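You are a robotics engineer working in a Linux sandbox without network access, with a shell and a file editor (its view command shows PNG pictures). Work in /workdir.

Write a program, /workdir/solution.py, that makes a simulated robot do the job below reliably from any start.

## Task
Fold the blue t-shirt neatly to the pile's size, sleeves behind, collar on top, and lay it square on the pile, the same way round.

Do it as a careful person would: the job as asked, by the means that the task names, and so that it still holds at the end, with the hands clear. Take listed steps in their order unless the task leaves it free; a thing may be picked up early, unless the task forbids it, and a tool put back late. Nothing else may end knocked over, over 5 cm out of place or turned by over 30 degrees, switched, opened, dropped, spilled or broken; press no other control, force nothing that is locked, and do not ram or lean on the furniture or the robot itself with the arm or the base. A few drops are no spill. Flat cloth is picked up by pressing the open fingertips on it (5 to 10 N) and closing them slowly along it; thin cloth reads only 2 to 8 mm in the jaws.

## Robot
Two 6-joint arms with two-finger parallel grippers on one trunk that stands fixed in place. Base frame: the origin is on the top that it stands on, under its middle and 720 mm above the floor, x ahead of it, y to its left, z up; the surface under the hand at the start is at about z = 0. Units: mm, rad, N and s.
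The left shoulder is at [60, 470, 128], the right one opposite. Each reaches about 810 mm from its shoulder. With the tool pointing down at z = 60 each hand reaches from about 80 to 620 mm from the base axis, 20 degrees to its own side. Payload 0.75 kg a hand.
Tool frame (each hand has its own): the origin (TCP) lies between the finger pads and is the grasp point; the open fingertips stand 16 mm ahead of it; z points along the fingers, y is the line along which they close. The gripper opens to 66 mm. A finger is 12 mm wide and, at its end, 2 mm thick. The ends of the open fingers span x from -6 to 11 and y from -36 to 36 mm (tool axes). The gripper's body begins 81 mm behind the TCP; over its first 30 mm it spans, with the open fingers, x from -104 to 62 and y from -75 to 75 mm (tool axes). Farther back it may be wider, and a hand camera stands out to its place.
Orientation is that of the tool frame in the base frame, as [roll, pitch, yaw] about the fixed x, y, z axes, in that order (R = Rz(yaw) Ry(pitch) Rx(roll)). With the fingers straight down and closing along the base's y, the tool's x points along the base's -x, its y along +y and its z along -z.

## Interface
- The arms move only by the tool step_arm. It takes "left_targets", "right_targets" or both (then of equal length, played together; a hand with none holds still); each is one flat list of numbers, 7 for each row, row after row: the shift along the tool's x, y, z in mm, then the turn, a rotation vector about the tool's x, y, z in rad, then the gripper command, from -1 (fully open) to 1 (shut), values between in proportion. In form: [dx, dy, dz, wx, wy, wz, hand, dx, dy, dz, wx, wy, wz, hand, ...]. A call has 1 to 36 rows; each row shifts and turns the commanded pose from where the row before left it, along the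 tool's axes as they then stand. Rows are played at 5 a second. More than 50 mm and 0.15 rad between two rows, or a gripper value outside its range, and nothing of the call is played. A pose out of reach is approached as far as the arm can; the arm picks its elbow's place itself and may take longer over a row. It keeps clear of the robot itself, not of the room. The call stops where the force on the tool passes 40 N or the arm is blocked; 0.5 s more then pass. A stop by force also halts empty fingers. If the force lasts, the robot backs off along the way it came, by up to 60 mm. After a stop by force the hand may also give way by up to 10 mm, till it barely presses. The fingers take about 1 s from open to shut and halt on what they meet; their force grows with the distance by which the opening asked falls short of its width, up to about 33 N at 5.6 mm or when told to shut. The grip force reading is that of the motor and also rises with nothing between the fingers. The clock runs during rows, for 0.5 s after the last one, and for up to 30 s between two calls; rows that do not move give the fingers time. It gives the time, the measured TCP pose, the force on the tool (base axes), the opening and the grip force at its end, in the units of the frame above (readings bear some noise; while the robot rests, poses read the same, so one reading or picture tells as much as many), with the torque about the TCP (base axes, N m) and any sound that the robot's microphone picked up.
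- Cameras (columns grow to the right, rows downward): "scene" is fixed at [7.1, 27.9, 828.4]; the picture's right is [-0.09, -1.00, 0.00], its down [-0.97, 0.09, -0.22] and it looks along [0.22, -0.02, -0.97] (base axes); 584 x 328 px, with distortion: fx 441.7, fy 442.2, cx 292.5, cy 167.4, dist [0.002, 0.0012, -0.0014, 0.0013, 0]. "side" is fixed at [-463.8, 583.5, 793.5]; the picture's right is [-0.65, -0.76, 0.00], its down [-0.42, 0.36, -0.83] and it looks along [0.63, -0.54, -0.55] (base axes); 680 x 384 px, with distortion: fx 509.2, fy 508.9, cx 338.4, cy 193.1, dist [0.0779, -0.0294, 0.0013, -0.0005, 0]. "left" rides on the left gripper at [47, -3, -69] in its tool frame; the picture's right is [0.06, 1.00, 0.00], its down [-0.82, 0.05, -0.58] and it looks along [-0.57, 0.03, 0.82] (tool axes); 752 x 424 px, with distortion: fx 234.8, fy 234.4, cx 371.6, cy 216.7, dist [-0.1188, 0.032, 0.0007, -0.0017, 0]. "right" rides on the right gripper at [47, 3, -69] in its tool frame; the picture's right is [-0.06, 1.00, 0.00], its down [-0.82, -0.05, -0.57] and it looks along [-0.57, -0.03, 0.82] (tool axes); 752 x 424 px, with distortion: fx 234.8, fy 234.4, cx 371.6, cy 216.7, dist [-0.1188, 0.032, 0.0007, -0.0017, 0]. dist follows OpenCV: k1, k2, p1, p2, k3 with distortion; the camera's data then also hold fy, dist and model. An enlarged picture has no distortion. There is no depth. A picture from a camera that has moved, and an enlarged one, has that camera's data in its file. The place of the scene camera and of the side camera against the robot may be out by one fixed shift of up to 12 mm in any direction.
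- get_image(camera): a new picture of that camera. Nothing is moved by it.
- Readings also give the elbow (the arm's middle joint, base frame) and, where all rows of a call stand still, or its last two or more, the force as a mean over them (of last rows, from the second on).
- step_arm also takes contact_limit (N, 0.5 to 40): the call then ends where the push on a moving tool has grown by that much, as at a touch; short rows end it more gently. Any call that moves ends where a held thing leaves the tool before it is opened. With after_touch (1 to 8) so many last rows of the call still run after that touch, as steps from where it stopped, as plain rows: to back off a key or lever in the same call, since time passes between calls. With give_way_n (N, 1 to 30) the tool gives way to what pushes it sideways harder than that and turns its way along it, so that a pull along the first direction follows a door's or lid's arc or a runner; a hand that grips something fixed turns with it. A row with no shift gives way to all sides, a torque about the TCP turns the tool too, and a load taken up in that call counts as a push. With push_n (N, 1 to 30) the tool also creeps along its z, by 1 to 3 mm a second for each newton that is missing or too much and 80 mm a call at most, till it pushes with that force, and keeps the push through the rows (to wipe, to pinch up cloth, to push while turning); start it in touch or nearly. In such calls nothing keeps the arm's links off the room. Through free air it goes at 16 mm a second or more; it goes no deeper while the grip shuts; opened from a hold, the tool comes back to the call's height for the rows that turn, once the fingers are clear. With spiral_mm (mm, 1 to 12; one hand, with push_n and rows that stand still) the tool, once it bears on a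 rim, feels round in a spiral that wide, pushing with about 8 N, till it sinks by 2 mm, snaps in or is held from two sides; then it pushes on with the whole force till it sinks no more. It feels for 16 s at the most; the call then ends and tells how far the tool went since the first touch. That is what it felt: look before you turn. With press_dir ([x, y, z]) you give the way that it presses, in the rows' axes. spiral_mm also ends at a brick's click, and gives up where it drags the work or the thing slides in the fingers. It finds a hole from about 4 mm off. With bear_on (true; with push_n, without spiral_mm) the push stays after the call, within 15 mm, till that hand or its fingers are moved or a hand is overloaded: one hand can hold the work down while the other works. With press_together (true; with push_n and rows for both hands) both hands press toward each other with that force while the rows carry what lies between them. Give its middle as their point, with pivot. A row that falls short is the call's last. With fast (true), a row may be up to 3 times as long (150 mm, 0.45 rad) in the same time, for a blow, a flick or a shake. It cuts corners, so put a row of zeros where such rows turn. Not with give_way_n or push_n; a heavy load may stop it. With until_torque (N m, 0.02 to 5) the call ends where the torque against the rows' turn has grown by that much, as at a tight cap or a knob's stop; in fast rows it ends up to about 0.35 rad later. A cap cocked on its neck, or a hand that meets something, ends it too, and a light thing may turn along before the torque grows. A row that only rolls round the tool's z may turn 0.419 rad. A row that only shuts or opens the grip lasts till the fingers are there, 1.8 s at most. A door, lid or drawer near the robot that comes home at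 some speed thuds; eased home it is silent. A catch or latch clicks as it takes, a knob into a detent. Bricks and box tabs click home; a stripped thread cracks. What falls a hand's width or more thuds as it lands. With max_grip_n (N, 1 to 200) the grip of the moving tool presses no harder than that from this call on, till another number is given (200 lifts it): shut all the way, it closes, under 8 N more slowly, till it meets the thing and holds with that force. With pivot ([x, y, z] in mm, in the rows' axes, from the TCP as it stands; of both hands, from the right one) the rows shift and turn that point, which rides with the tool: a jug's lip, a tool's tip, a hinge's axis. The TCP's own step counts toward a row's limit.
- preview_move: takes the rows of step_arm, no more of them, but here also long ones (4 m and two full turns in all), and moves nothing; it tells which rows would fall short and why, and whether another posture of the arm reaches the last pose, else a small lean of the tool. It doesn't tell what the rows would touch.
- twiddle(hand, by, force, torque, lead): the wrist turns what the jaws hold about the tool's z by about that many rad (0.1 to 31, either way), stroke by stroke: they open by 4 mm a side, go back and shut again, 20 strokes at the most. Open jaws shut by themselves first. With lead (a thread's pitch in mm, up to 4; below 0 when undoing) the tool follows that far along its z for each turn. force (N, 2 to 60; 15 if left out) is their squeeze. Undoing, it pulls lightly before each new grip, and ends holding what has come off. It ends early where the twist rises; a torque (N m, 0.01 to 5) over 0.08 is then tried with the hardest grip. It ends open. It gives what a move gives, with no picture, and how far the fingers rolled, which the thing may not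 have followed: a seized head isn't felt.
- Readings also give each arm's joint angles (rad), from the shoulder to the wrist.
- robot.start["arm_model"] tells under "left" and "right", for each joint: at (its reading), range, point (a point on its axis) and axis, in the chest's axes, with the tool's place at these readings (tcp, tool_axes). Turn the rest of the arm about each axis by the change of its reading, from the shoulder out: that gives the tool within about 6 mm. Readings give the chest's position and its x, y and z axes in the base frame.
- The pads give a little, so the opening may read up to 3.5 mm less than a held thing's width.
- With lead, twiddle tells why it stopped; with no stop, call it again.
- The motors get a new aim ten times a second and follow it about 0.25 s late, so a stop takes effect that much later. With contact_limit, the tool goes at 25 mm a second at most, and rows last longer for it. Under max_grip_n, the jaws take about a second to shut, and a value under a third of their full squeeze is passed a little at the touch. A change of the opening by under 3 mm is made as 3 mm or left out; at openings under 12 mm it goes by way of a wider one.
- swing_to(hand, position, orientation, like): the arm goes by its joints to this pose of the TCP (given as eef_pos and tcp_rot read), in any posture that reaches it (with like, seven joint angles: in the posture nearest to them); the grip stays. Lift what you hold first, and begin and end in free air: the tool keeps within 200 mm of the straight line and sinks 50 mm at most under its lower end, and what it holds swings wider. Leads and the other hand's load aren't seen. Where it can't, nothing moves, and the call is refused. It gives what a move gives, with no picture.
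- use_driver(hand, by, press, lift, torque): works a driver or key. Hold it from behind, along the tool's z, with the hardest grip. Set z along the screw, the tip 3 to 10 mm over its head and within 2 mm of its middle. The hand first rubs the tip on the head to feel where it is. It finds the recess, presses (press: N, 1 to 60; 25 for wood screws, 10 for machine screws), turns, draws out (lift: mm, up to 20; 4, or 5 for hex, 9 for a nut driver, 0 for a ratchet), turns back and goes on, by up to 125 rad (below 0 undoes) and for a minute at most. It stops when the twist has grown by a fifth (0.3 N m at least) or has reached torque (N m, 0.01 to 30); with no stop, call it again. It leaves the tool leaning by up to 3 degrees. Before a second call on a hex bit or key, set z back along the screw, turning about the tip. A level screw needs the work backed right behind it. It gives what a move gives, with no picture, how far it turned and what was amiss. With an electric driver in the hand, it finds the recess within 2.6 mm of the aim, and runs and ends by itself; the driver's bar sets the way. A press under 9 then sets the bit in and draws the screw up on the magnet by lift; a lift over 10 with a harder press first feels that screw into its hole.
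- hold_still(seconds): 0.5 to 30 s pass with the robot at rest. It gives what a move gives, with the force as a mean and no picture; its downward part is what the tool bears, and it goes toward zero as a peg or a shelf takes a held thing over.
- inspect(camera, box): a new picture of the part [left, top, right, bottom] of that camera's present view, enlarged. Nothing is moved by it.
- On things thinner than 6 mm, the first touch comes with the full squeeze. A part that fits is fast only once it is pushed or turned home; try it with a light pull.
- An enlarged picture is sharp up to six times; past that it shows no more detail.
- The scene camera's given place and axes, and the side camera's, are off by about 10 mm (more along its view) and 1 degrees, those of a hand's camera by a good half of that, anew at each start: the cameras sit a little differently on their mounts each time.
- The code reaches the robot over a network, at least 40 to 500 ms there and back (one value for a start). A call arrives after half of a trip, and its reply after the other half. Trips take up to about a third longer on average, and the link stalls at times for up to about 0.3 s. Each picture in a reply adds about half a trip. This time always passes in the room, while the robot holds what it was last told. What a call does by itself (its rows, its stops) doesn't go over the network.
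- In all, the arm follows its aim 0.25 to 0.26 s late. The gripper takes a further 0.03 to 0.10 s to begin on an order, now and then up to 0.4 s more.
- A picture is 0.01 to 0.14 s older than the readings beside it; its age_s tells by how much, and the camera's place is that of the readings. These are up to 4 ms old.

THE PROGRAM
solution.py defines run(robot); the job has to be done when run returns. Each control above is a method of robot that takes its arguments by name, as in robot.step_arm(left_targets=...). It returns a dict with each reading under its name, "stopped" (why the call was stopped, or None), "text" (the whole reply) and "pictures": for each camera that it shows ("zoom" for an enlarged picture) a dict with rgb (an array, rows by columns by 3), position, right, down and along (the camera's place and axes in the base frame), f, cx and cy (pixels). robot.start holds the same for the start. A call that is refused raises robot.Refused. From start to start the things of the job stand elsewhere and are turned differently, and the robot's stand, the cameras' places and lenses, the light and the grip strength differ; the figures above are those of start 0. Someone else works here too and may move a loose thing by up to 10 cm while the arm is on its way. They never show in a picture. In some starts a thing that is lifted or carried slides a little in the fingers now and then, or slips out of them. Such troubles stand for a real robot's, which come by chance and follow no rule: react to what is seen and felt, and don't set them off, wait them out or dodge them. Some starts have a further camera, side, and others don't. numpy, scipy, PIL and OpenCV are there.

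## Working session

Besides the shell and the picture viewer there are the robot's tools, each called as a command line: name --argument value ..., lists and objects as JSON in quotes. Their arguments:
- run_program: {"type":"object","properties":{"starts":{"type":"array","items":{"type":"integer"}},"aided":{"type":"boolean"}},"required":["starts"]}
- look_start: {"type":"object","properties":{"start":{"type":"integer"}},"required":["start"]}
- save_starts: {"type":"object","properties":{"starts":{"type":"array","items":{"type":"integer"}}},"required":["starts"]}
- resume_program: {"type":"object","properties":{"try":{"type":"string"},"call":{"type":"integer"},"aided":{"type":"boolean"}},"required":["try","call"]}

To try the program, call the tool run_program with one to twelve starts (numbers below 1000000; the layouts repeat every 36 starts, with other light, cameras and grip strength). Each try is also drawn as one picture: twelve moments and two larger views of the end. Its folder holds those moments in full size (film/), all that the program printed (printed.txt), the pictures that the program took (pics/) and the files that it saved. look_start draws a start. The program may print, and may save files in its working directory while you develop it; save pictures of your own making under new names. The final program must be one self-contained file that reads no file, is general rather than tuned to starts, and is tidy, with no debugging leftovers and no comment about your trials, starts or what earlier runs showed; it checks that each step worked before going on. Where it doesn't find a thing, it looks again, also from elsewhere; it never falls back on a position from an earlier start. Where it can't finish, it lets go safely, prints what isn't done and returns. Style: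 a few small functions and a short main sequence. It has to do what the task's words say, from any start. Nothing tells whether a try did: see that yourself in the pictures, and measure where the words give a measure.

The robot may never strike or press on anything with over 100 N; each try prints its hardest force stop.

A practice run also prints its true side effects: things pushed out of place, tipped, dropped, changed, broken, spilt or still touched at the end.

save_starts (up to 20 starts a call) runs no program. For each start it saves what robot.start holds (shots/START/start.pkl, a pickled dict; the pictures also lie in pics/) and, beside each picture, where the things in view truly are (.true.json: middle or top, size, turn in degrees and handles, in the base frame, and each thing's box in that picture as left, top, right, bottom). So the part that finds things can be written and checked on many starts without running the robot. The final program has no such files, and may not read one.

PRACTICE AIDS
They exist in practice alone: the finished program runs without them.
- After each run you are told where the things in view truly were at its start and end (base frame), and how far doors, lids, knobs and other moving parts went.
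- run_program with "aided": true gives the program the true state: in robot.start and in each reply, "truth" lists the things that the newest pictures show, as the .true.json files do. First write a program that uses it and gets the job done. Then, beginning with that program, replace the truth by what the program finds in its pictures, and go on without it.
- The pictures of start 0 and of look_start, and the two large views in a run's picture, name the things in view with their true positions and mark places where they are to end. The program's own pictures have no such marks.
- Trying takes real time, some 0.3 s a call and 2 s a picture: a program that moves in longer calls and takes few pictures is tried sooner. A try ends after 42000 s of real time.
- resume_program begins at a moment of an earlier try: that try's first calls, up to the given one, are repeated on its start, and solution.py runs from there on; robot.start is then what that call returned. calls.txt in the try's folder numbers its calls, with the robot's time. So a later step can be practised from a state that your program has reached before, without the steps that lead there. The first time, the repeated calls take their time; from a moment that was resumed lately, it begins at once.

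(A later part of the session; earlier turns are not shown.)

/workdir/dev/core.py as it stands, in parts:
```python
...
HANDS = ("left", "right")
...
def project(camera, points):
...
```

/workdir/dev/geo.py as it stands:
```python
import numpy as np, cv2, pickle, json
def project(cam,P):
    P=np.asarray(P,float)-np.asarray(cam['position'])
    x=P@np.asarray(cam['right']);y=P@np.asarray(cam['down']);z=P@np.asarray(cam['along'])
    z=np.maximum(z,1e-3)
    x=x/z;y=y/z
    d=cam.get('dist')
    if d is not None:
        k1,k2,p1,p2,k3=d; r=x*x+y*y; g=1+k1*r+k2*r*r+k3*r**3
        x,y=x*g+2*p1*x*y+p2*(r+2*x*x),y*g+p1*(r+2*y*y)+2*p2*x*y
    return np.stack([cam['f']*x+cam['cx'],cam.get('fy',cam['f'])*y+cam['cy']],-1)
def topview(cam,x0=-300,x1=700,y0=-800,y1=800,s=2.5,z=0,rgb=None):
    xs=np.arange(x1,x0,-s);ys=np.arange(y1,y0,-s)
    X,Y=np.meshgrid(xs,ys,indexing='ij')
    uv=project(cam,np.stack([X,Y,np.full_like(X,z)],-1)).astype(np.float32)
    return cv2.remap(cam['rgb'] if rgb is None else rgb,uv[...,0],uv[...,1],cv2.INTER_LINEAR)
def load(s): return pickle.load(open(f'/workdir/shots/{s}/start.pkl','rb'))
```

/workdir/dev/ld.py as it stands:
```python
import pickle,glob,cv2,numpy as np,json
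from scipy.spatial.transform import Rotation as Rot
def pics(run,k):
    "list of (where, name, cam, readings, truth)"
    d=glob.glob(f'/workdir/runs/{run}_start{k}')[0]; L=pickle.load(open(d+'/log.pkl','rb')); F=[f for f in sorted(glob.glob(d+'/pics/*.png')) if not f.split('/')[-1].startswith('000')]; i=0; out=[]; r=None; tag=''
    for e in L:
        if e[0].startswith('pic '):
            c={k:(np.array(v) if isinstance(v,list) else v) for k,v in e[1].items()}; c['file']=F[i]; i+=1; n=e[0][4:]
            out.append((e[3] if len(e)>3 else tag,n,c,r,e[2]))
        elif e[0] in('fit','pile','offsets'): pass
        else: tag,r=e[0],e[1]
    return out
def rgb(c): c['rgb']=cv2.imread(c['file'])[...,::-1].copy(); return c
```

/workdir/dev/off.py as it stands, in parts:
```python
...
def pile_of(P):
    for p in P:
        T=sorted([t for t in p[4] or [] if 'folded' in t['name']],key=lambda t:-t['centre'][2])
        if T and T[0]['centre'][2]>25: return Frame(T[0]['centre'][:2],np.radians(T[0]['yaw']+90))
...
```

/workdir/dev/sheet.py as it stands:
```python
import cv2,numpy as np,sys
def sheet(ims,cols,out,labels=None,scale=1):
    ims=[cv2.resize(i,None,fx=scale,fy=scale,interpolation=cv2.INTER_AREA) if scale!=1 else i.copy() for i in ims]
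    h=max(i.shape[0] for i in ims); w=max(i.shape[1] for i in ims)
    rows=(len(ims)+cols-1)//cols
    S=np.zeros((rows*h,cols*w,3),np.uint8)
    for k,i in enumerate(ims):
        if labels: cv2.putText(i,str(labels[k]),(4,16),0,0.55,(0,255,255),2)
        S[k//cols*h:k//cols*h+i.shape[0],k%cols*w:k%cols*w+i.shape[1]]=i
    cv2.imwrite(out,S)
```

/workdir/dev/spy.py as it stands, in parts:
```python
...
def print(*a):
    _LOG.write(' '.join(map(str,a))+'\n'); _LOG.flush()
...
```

View /workdir/view/a.png

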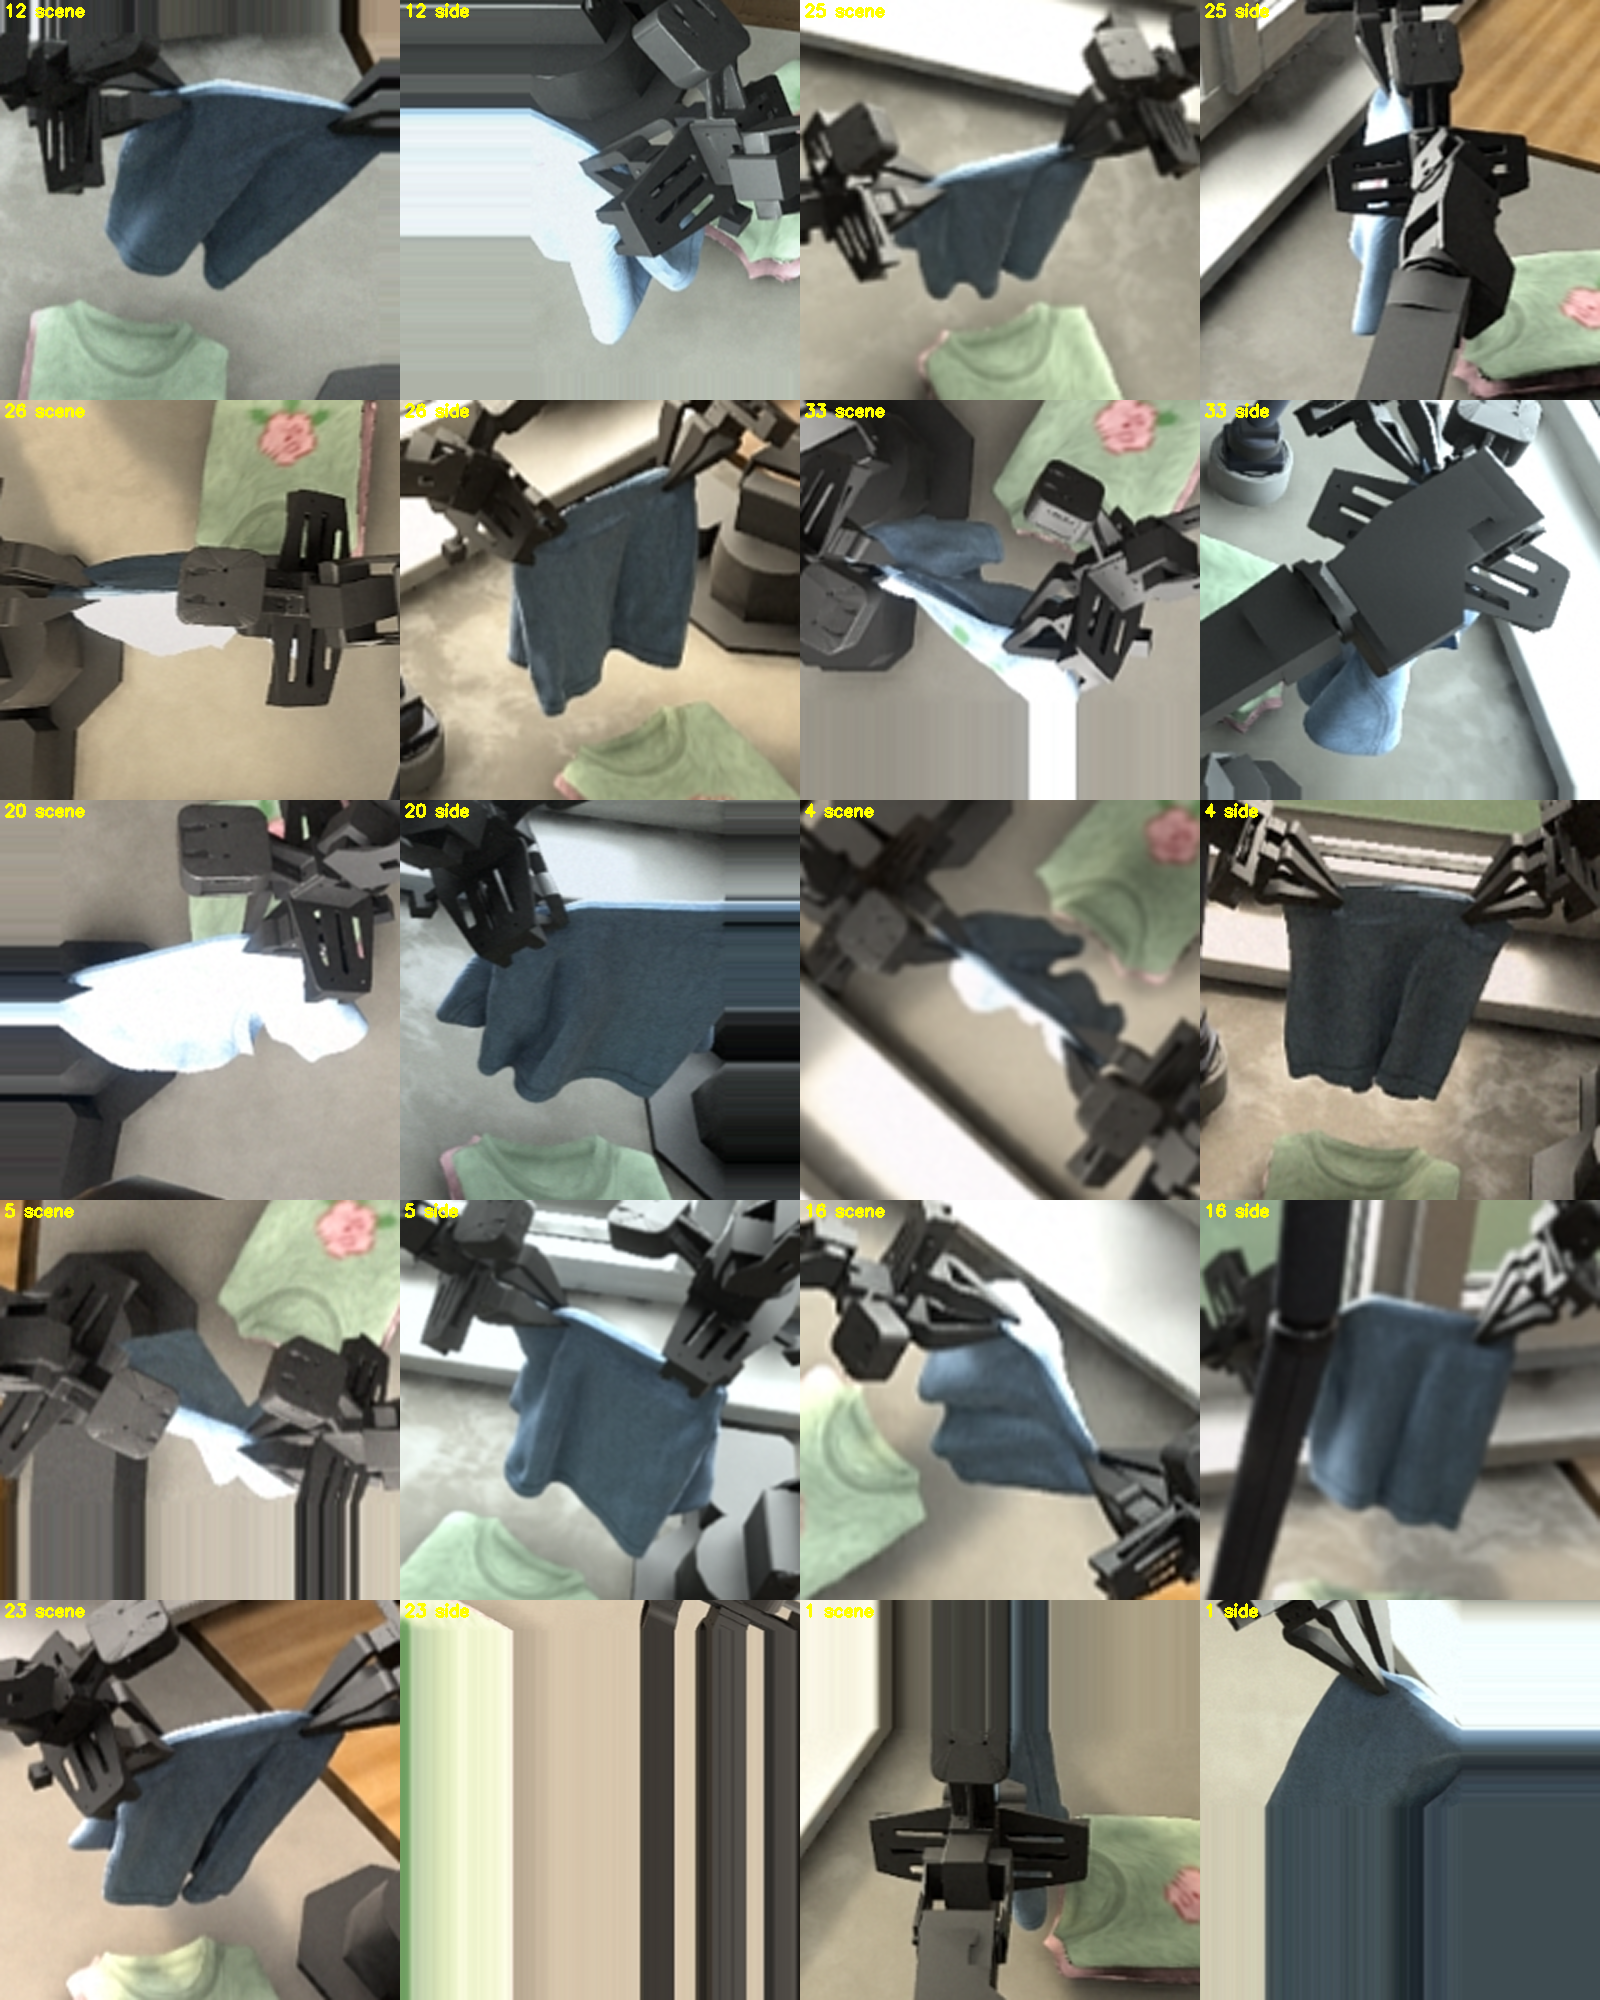

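```bash
cd /workdir/dev; cat > cf.py <<'E'
from off import *
import re
# per side: lean change since the pinch, and how far the cuff / hem seam moved outward
R=[]
for run in sys.argv[1:]:
  for d in sorted(glob.glob(f'/workdir/runs/{run}_*'),key=lambda d:int(d.split('start')[-1])):
    k=d.split('start')[-1]; L=pickle.load(open(d+'/log.pkl','rb')); T=open(d+'/log.txt').read()
    def tr(tag):
        m=re.findall(r'TRUTH %s (\[\[.*?\]\]) top ([\d.]+) corners (.*)'%tag,T); return (np.array(eval(m[0][0])),np.array(eval(m[0][2]))) if m else None
    if not(tr('fold') and tr('end')): continue
    P=pile_of(pics(run,k)); hs=HANDS if P.v[0]>0 else HANDS[::-1]
    i0=[i for i,e in enumerate(L) if e[0].endswith('press_and_shut') and e[0].startswith('lay_on_pile')][-1]; M=[e for e in L[i0:] if e[0]=='lay_on_pile']; o=''
    f,e=tr('fold'),tr('end'); pre=[x for x in L[:i0+1] if x[0].endswith('press_and_shut') and x[0].startswith('lay_on_pile')]
    for i,h in enumerate(hs):
        sg=(-1,1)[i]; ln=lambda r:np.arccos(-Rotation.from_euler('xyz',r[h+'_tcp_rot']).as_matrix()[2,2]); l0=ln(pre[-1][1]); dl=[ln(m[1])-l0 for m in M[:4]]
        cuff=sg*((e[0][3-i,0]-e[0][4,0])-(f[0][3-i,0]-f[0][4,0])); hem=sg*(e[0][i,0]-f[0][i,0]); ex=(min,max)[i]
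        sh0=sg*(ex(f[1][f[1][:,1]>0][:,0])-f[0][4,0]); sh=sg*(ex(e[1][e[1][:,1]>0][:,0])-e[0][4,0]); first=(i==0)==(P.v[0]>0)
        w=M[0][1][h+'_gripper_width']; R.append((first,dl[0],w,sg*(f[0][3-i,0]-f[0][4,0]),sh0,cuff,sh,hem))
        o+=' | %s%s w %.1f l %.2f dl %s c0 %4d cuff %4d sh %3d>%3d hem %3d'%('FN'[i],'*' if first else ' ',w,l0,' '.join('%3d'%(100*x) for x in dl[:3:2]),R[-1][3],cuff,sh0,sh,hem)
    print(run,k.rjust(2),o)
R=np.array(R,float); R=R[R[:,2]>4.6]
for first in(0,1):
    Q=R[R[:,0]==first]; X=np.c_[np.ones(len(Q)),Q[:,1]-.25,Q[:,4]-90]
    for n,j in(('cuff',5),('sh',6),('hem',7)):
        c=np.linalg.lstsq(X,Q[:,j],rcond=None)[0]; print('first' if first else 'held',len(Q),n,c,'res %.1f'%np.std(Q[:,j]-X@c))
E
python3 cf.py 020 021 022 026
```

```text
020  1  | F* w 4.2 l 0.56 dl  29  21 c0  -55 cuff   57 sh  84>105 hem  29 | N  w 4.2 l 0.56 dl  27  28 c0  -71 cuff   47 sh  74> 96 hem   6
020  2  | F* w 5.3 l 0.59 dl  49  40 c0  -48 cuff   48 sh  96>118 hem  30 | N  w 5.0 l 0.58 dl  21  21 c0  -21 cuff   51 sh  83> 83 hem -12
020  4  | F  w 4.8 l 0.57 dl  15  15 c0  -21 cuff   14 sh  77>110 hem  23 | N* w 3.4 l 0.63 dl  17  17 c0  -49 cuff   58 sh  82>126 hem  21
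020  7  | F* w 5.0 l 0.61 dl  49  41 c0  -79 cuff   51 sh  78> 78 hem   0 | N  w 3.6 l 0.53 dl  30  30 c0  -12 cuff   39 sh  85>107 hem  -9
020 12  | F* w 4.7 l 0.56 dl  68  52 c0  -53 cuff   40 sh  88> 96 hem   6 | N  w 4.2 l 0.58 dl  23  24 c0  -51 cuff   91 sh  77>110 hem   0
020 13  | F* w 3.2 l 0.53 dl  26  27 c0  -54 cuff   89 sh  85>142 hem  91 | N  w 7.0 l 0.59 dl  14  14 c0  -18 cuff   13 sh  93>115 hem  28
020 17  | F* w 4.6 l 0.59 dl  18  17 c0  -52 cuff   39 sh  86>109 hem  31 | N  w 4.0 l 0.57 dl  21  22 c0  -36 cuff   97 sh  67> 76 hem  13
020 20  | F  w 3.1 l 0.48 dl  33  29 c0  -43 cuff   34 sh  87> 98 hem   8 | N* w 3.1 l 0.59 dl -21 -20 c0  -38 cuff  135 sh  76> 98 hem  43
020 26  | F  w 3.4 l 0.58 dl  14  12 c0   -9 cuff   76 sh  88>123 hem   6 | N* w 3.4 l 0.58 dl  17  18 c0  -31 cuff  107 sh  85> 98 hem  41
020 28  | F  w 4.0 l 0.52 dl  75  64 c0  -19 cuff    6 sh  95>107 hem   2 | N* w 4.2 l 0.56 dl  14  24 c0  -62 cuff  113 sh  71> 93 hem  41
020 29  | F  w 3.1 l 0.56 dl  21  20 c0  -39 cuff   53 sh  93>109 hem  24 | N* w 2.3 l 0.56 dl  11   6 c0  -39 cuff   34 sh  91>107 hem  52
020 32  | F  w 3.2 l 0.52 dl  22  21 c0  -14 cuff   90 sh  96>149 hem  70 | N* w 6.5 l 0.61 dl  14  14 c0  -62 cuff   37 sh  65> 90 hem   6
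021  1  | F* w 5.5 l 0.69 dl  23  16 c0  -58 cuff   31 sh  83> 92 hem  15 | N  w 4.4 l 0.68 dl  21  21 c0  -72 cuff   76 sh  79> 84 hem  18
021  2  | F* w 3.1 l 0.64 dl  49  39 c0  -67 cuff   85 sh  67>131 hem  79 | N  w 5.9 l 0.61 dl  21  22 c0  -63 cuff   36 sh  89> 97 hem  32
021  4  | F  w 4.8 l 0.70 dl   8   6 c0  -48 cuff   12 sh  89> 97 hem  -2 | N* w 5.1 l 0.75 dl   9   9 c0  -71 cuff   56 sh  65> 99 hem  58
021  7  | F* w 4.2 l 0.64 dl  52  44 c0  -98 cuff   42 sh  51> 82 hem  56 | N  w 3.6 l 0.56 dl  30  30 c0  -51 cuff   81 sh  87>127 hem  26
021 12  | F* w 5.2 l 0.70 dl  60  44 c0  -75 cuff   69 sh  77> 95 hem   2 | N  w 4.7 l 0.71 dl  16  16 c0  -60 cuff   55 sh  88> 96 hem  28
021 13  | F* w 4.3 l 0.66 dl  18  19 c0  -48 cuff   65 sh  87>111 hem  38 | N  w 3.4 l 0.72 dl   6   6 c0  -75 cuff   75 sh  77> 87 hem   9
021 17  | F* w 5.6 l 0.62 dl  17  15 c0  -36 cuff   23 sh  93> 92 hem  33 | N  w 4.3 l 0.60 dl  20  22 c0  -72 cuff   98 sh  73> 86 hem   5
021 20  | F  w 3.6 l 0.51 dl  34  30 c0  -48 cuff   60 sh  77>113 hem  91 | N* w 4.3 l 0.62 dl -17 -17 c0  -52 cuff   91 sh  51>107 hem  16
021 26  | F  w 4.4 l 0.71 dl   5   4 c0  -33 cuff   20 sh  85>115 hem  23 | N* w 3.5 l 0.69 dl  11  11 c0  -61 cuff   44 sh  56> 99 hem  -1
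021 28  | F  w 3.6 l 0.65 dl  74  61 c0  -52 cuff   26 sh  88>103 hem  14 | N* w 4.3 l 0.69 dl   8  16 c0  -70 cuff   83 sh  70> 90 hem  40
021 29  | F  w 3.1 l 0.59 dl  23  20 c0  -53 cuff   30 sh  76>103 hem   9 | N* w 5.9 l 0.60 dl  13   9 c0  -32 cuff   43 sh  86> 88 hem   8
021 32  | F  w 3.6 l 0.55 dl  22  19 c0  -58 cuff   37 sh  53>112 hem  16 | N* w 5.3 l 0.59 dl  24  25 c0  -50 cuff   25 sh  75> 79 hem  11
022  0  | F* w 5.6 l 0.75 dl  32  21 c0  -59 cuff   58 sh  85> 94 hem  23 | N  w 6.0 l 0.56 dl   0   0 c0  -57 cuff   83 sh  89> 93 hem -18
022  2  | F* w 6.4 l 0.80 dl  32  23 c0  -69 cuff   62 sh  71> 82 hem  26 | N  w 5.9 l 0.46 dl  21  21 c0  -18 cuff   30 sh 103>110 hem -20
022  3  | F* w 6.1 l 0.77 dl  80  61 c0  -75 cuff   57 sh  75> 96 hem  -1 | N  w 6.5 l 0.50 dl   9   9 c0  -46 cuff   51 sh  99>101 hem  10
022  7  | F* w 5.6 l 0.80 dl  32  26 c0  -68 cuff   43 sh  81> 79 hem -42 | N  w 5.5 l 0.42 dl  28  29 c0  -53 cuff   80 sh  93>128 hem   6
022  9  | F  w 5.9 l 0.74 dl  18  18 c0  -25 cuff   13 sh  88>100 hem   4 | N* w 4.6 l 0.51 dl  16  17 c0  -46 cuff   61 sh  77>111 hem  79
022 13  | F* w 6.5 l 0.72 dl  25  27 c0  -48 cuff   48 sh  92> 93 hem  -6 | N  w 6.1 l 0.47 dl  12  13 c0  -16 cuff    7 sh  94>107 hem  21
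022 16  | F* w 4.9 l 0.74 dl  86  66 c0  -58 cuff   59 sh  80>111 hem  46 | N  w 4.3 l 0.55 dl  12  12 c0  -24 cuff   69 sh  69> 85 hem  10
022 19  | F* w 7.0 l 0.72 dl  94  71 c0  -31 cuff   24 sh  95> 97 hem  -2 | N  w 6.3 l 0.49 dl  14  14 c0  -58 cuff   79 sh  77> 97 hem  26
022 20  | F  w 3.8 l 0.68 dl  22  22 c0   85 cuff   38 sh 138>168 hem   8 | N* w 3.4 l 0.45 dl  -6  -5 c0  -94 cuff   41 sh  -1> 19 hem  35
022 21  | F* w 6.9 l 0.71 dl  97  83 c0  -61 cuff   39 sh  78> 96 hem  -1 | N  w 7.6 l 0.50 dl   9   9 c0  -27 cuff   59 sh  88> 96 hem -10
022 26  | F  w 6.8 l 0.77 dl  14  14 c0  -51 cuff   31 sh  77>127 hem  14 | N* w 6.2 l 0.47 dl  15  15 c0  -56 cuff   53 sh  84> 94 hem  51
022 29  | F  w 5.9 l 0.75 dl  15  16 c0  -35 cuff   12 sh  80>101 hem  36 | N* w 5.9 l 0.43 dl  16  17 c0  -62 cuff   55 sh  71>107 hem  -5
026  1  | F* w 5.7 l 0.76 dl  36  36 c0  -36 cuff   28 sh  89> 86 hem  -9 | N  w 6.3 l 0.42 dl  42  42 c0  -49 cuff   68 sh  84> 89 hem  -9
026  4  | F  w 6.1 l 0.77 dl  30  30 c0  -22 cuff   10 sh  97>113 hem  17 | N* w 5.8 l 0.50 dl  34  35 c0  -30 cuff   74 sh  83>100 hem -13
026  5  | F  w 6.5 l 0.74 dl  22  24 c0  -40 cuff   21 sh  94> 90 hem -23 | N* w 5.9 l 0.51 dl -16 -30 c0  -27 cuff   89 sh  93>121 hem  16
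026  7  | F* w 3.6 l 0.81 dl  31  21 c0  -53 cuff   48 sh  87>114 hem  50 | N  w 3.8 l 0.41 dl  29  30 c0  -53 cuff   80 sh  87> 91 hem -14
026 12  | F* w 5.7 l 0.77 dl  48  38 c0  -53 cuff   37 sh  82> 94 hem  16 | N  w 5.5 l 0.45 dl  23  23 c0  -21 cuff    6 sh  94>106 hem  15
026 16  | F* w 6.0 l 0.75 dl  76  52 c0  -52 cuff   52 sh  79> 94 hem   5 | N  w 5.9 l 0.49 dl  12  13 c0  -43 cuff   65 sh  95> 97 hem  -6
026 20  | F  w 5.8 l 0.68 dl  22  21 c0  -43 cuff   34 sh  87>102 hem   4 | N* w 6.7 l 0.45 dl  -5  -9 c0   -7 cuff   91 sh  80> 85 hem  22
026 23  | F* w 7.8 l 0.77 dl  30  28 c0  -58 cuff   53 sh  87> 87 hem  11 | N  w 5.9 l 0.45 dl  34  36 c0  -20 cuff   21 sh  92>120 hem -15
026 25  | F* w 6.1 l 0.81 dl  27  27 c0  -58 cuff   46 sh  78> 87 hem   5 | N  w 5.2 l 0.47 dl  30  30 c0   -3 cuff   30 sh  95>123 hem -18
026 26  | F  w 5.8 l 0.78 dl  14  14 c0  -53 cuff   37 sh  78>108 hem   7 | N* w 6.4 l 0.45 dl  17  18 c0  -25 cuff   76 sh  98>110 hem  30
026 29  | F  w 6.6 l 0.76 dl  31  31 c0  -16 cuff    3 sh  96>101 hem  23 | N* w 5.9 l 0.43 dl  25  19 c0  -54 cuff   85 sh  50> 77 hem   5
026 33  | F  w 6.2 l 0.78 dl  39  21 c0  -19 cuff   18 sh  82> 87 hem  37 | N* w 4.3 l 0.49 dl   0  -3 c0  -15 cuff  132 sh  98>138 hem  71
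held 27 cuff [ 32.2 -44.4  -0.5] res 23.9
held 27 sh [104.2   8.2   0.3] res 11.4
held 27 hem [ 6.8  7.9 -0.9] res 17.2
first 30 cuff [ 51.2 -20.1  -0.4] res 16.8
first 30 sh [97.9  1.5  0.5] res 9.7
first 30 hem [ 14.  -14.7   0.1] res 19.5
```

```bash
cd /workdir/dev; cat er.py; python3 er.py 026 fold_sides
```

```text
"er.py RUN tag: pose - goal at the ends of calls"
from off import *
run,tag=sys.argv[1:3]; A=[]
for d in sorted(glob.glob(f'/workdir/runs/{run}_*'),key=lambda d:int(d.split('start')[-1])):
    L=pickle.load(open(d+'/log.pkl','rb')); O=[e[1] for e in L if e[0]=='offsets'][0]; o={h:'' for h in HANDS}
    for e in L:
        if e[0]==tag:
            for h in HANDS:
                x=displaced(h,(np.array(e[1][h+'_eef_pos']),Rotation.from_euler('xyz',e[1][h+'_tcp_rot'])),O[h])[0]-e[2][h][:3]; o[h]+='[%3.0f%3.0f%4.0f]'%tuple(x); A.append(x)
    print(d.split('start')[-1].rjust(2),'L',o['left'],' R',o['right'])
print(np.std(A,0),np.mean(A,0))
 1 L [ -4 -1   0][ -2  2  -1][ -4  0  -1][ -1 -1   2][  0 -1   1]  R [ -1 -1  -8][ -3  0  -2][ -2  1  -3][ -4 -1   1][ -3 -1   2]
 4 L [ -1  2   3][  0  0  -2][  1  2  -3][ -0  1  -1][ -1  0   0]  R [  1 -0  -4][  1  1  -1][  0 -0   2][ -1  1  -1][ -0  3   0]
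 5 L [ -3 -1  -4][ -1 -1   5][ -2 -0   1][  1  2   1][ -1 -2  -2]  R [  1 -1  -7][  1 -1   3][ -0  1   0][ -1  2  -1][ -1  3   2]
 7 L [ -1  1  -2][ -1  2   4][ -1  0  -4][ -0 -0   5][  1 -1  -1]  R [  3  2  -9][  2  3  -3][ -0  2  -2][ -2  3   4][ -2  2  -1]
12 L [  1 -0   1][  2 -1   0][  0 -0  -2][  1 -1   1][  1 -1   1]  R [ -1  0  -9][ -1  1  -0][ -2  2  -2][ -6  4  -1][ -5  2   2]
16 L [ -2  1   5][  1  2  -1][ -0  2  -0][  1  1  -2][  1 -1   3]  R [  1 -1  -6][  4  2  -7][  1  3   4][  0  0  -1][ -0  1   3]
20 L [ -4  4   2][ -0  1  -0][ -2  1  -0][ -3 -0  -2][ -3 -3  -1]  R [ -2 -2  -6][  1 -2  -2][  1 -3  -0][  0 -1   1][ -1  3  -1]
23 L [ -3  0   2][ -0 -1  -1][  1 -0  -1][ -1  0  -0][  1 -1   0]  R [  0 -1  -6][ -1  0  -1][ -4 -0  -0][ -2  1  -2][ -1 -0   4]
25 L [ -2  0  -0][ -1  2   1][ -3  1   0][ -1  0   1][ -0 -2  -1]  R [  1  2  -7][ -1  0   0][ -1  2  -1][ -2  1  -1][ -1  0   2]
26 L [  0  3  -1][  2  2   2][  1  2  -3][  2  2   1][ -0 -0   0]  R [  1  0  -5][  0 -1  -1][ -0  0  -0][ -0  3  -2][  0  4   0]
29 L [  0  2  -1][ -1 -1   1][ -0  1   1][ -1  0   1][ -2 -3  -1]  R [ -1 -1  -5][  0 -0  -0][ -0 -0   1][  1  1  -0][  1  3  -0]
33 L [  3  1  -2][  3 -0   1][  1  1   1][ -2 -1  -2][ -2 -5  -1]  R [  0  4  -3][  0  2  -2][ -0  1   2][ -0  2  -0][  1  4  -0]
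[1.7 1.6 2.7] [-0.5  0.6 -0.7]
```

```bash
cd /workdir/dev; cat > sv.py <<'E'
from off import *
# sv.py run : slanted end views (far hand), enlarged
run=sys.argv[1]; ims=[];lab=[]
for d in sorted(glob.glob(f'/workdir/runs/{run}_*'),key=lambda d:int(d.split('start')[-1])):
    k=d.split('start')[-1]
    if len(sys.argv)>2 and k not in sys.argv[2].split(','): continue
    P=pics(run,k); Q=[p for p in P if '_finish' in p[0] and p[1] in HANDS]
    if len(Q)<2: continue
    c=rgb(Q[1][2]); F=pile_of(P[::-1]); x,y=project(c,(*F.origin,45)); im=cv2.getRectSubPix(c['rgb'][...,::-1].copy(),(300,210),(x,y))
    ims.append(cv2.resize(im[::-1,::-1],(400,280),interpolation=cv2.INTER_CUBIC)); lab.append(k)
sheet(ims,4,'/workdir/view/a.png',lab,1)
E
python3 sv.py 026
```

```text
(no output)
```

View /workdir/view/a.png

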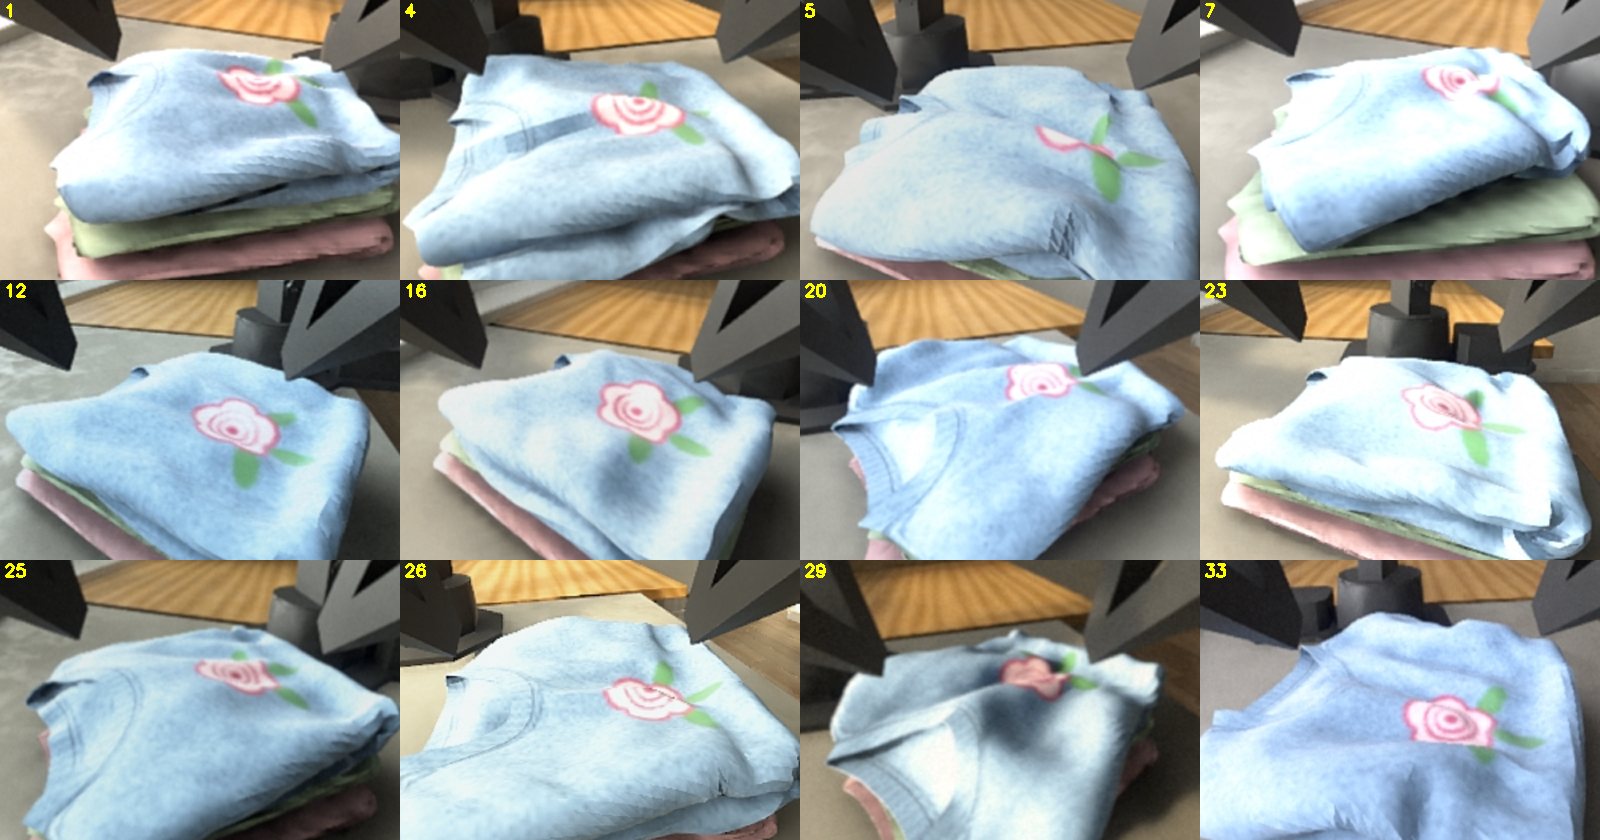

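```bash
cd /workdir/dev; cp core.py core_v5.py; grep -n "hold(" core_v2.py | tail -8; grep -n "^HEM\|^SHOULDER" core_v2.py; cat ghost.py | head -40; cat leans.py q5.py; cat pt.py
```

```text
579:    arms.carry(dict({hand: aim(z=100) for hand in HANDS}, step=30), hold(way * (x - 270), 160, 280, 0.5),
580:               hold(40, 210, 400, 0.6), hold(10, 228, 360, 0.5, step=25), hold(0, 228, 320, 0.4, step=15))
582:    arms.carry(hold(90, 228, 260, 0.4),
620:    def hold(u, z, lean=0.0, **pace):
626:               hold(119, 362), hold(119, 362, rows=3))
627:    arms.carry(hold(15, 297), hold(-85, 222), hold(-115, 192), step=30)
628:    arms.carry(hold(-97, 182), hold(-45, 155, 0.1), hold(5, 108, 0.3), hold(33, 80, 0.5), hold(68, 56, 0.5),
629:               hold(85, 28, 0.5, step=12), step=25)
37:HEM = Grip("the hem", SHIRT, (89, 406), (0, -1), 0.25, 40, (130, 415), (85, 60), (75, 0.6), 5)
38:SHOULDER = Grip("the shoulder", SHIRT, (89, 34), (0, 1), 0.2, 44, (80, 15), (100, 60), (36, 0.2), 6)
def _setup(s):
    _G['ghost']=True; Arms.holds=lambda a,h:True
    def pinch(a,goals,what,*k):
        T=_shirt()
        if T and 'cuff' in what:
            A,B=np.array(T['own_corners'][2:])[:,:2]; H=Frame(A,heading(B-A)+np.pi/2); print('  CUFFS',*[min((H.inside(g[:2])-c.point for c in CUFFS),key=np.linalg.norm) for g in sorted(goals.values(),key=lambda g:H.inside(g[:2])[0])])
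        _G['floor']=105; L={h:levelled(h,g) for h,g in goals.items()}; print('  LEVEL',what,[int(np.degrees(wrap(L[h][3]-goals[h][3]))) for h in L]); a.move({h:np.r_[g[:6],SHUT] for h,g in L.items()})
    Arms.pinch=pinch
    tp=tool_pose
    def floor(h,g):
        g=g.copy()
        if np.abs(_G['P'].inside(g[:2])).max()>125 if 'P' in _G else True: g[2]=max(g[2],_G.get('floor',0))
        return tp(h,g)
    globals()['tool_pose']=floor
    _hook('fit',lambda r,v,o,f,*a:(f,1) if o is SHIRT else None)
    _hook('find_pile',lambda r,*a:_G.__setitem__('P',r))
_cmd=Arms.command
def _c2(s,h,g):
    if 'lay_on_pile' in _where():
        l=nearest_lean(h,g); f=unit(g[3]); _G.setdefault('L',{}).setdefault(h,[]).append((*g[:3],l@f,l@left_of(f),strain(h,g,l[None])[0]))
    return _cmd(s,h,g)
Arms.command=_c2
def _finish(s):
    _pickle.dump(_G['L'],open('leans.pkl','wb'))
import pickle,sys,numpy as np
L=pickle.load(open('/tmp/leans.pkl','rb')); o=sys.argv[1].rjust(2)
for h,a in L.items():
    a=np.array(a); k=np.argmin(a[:,2]); b=a[k+12:]; j=np.abs(np.diff(b[:,3:5],axis=0)).max()
    o+=' | %s pinch %.2f %5.2f  in %.2f..%.2f side %5.2f..%5.2f jump %.2f strain %.0f'%(h[0],*a[k,3:5],b[:,3].min(),b[:,3].max(),b[:,4].min(),b[:,4].max(),j,a[:,5].max())
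print(o)
"patch helpers"
class F:
    def __init__(s,p): s.p=p; s.t=open(p).read()
    def rep(s,a,b):
        assert s.t.count(a)==1,(s.t.count(a),a); s.t=s.t.replace(a,b)
    def between(s,a,b,new):
        assert s.t.count(a)==1,(s.t.count(a),a); i=s.t.index(a); j=s.t.index(b,i+1); s.t=s.t[:i]+new+s.t[j:]
    def save(s): open(s.p,'w').write(s.t)
```

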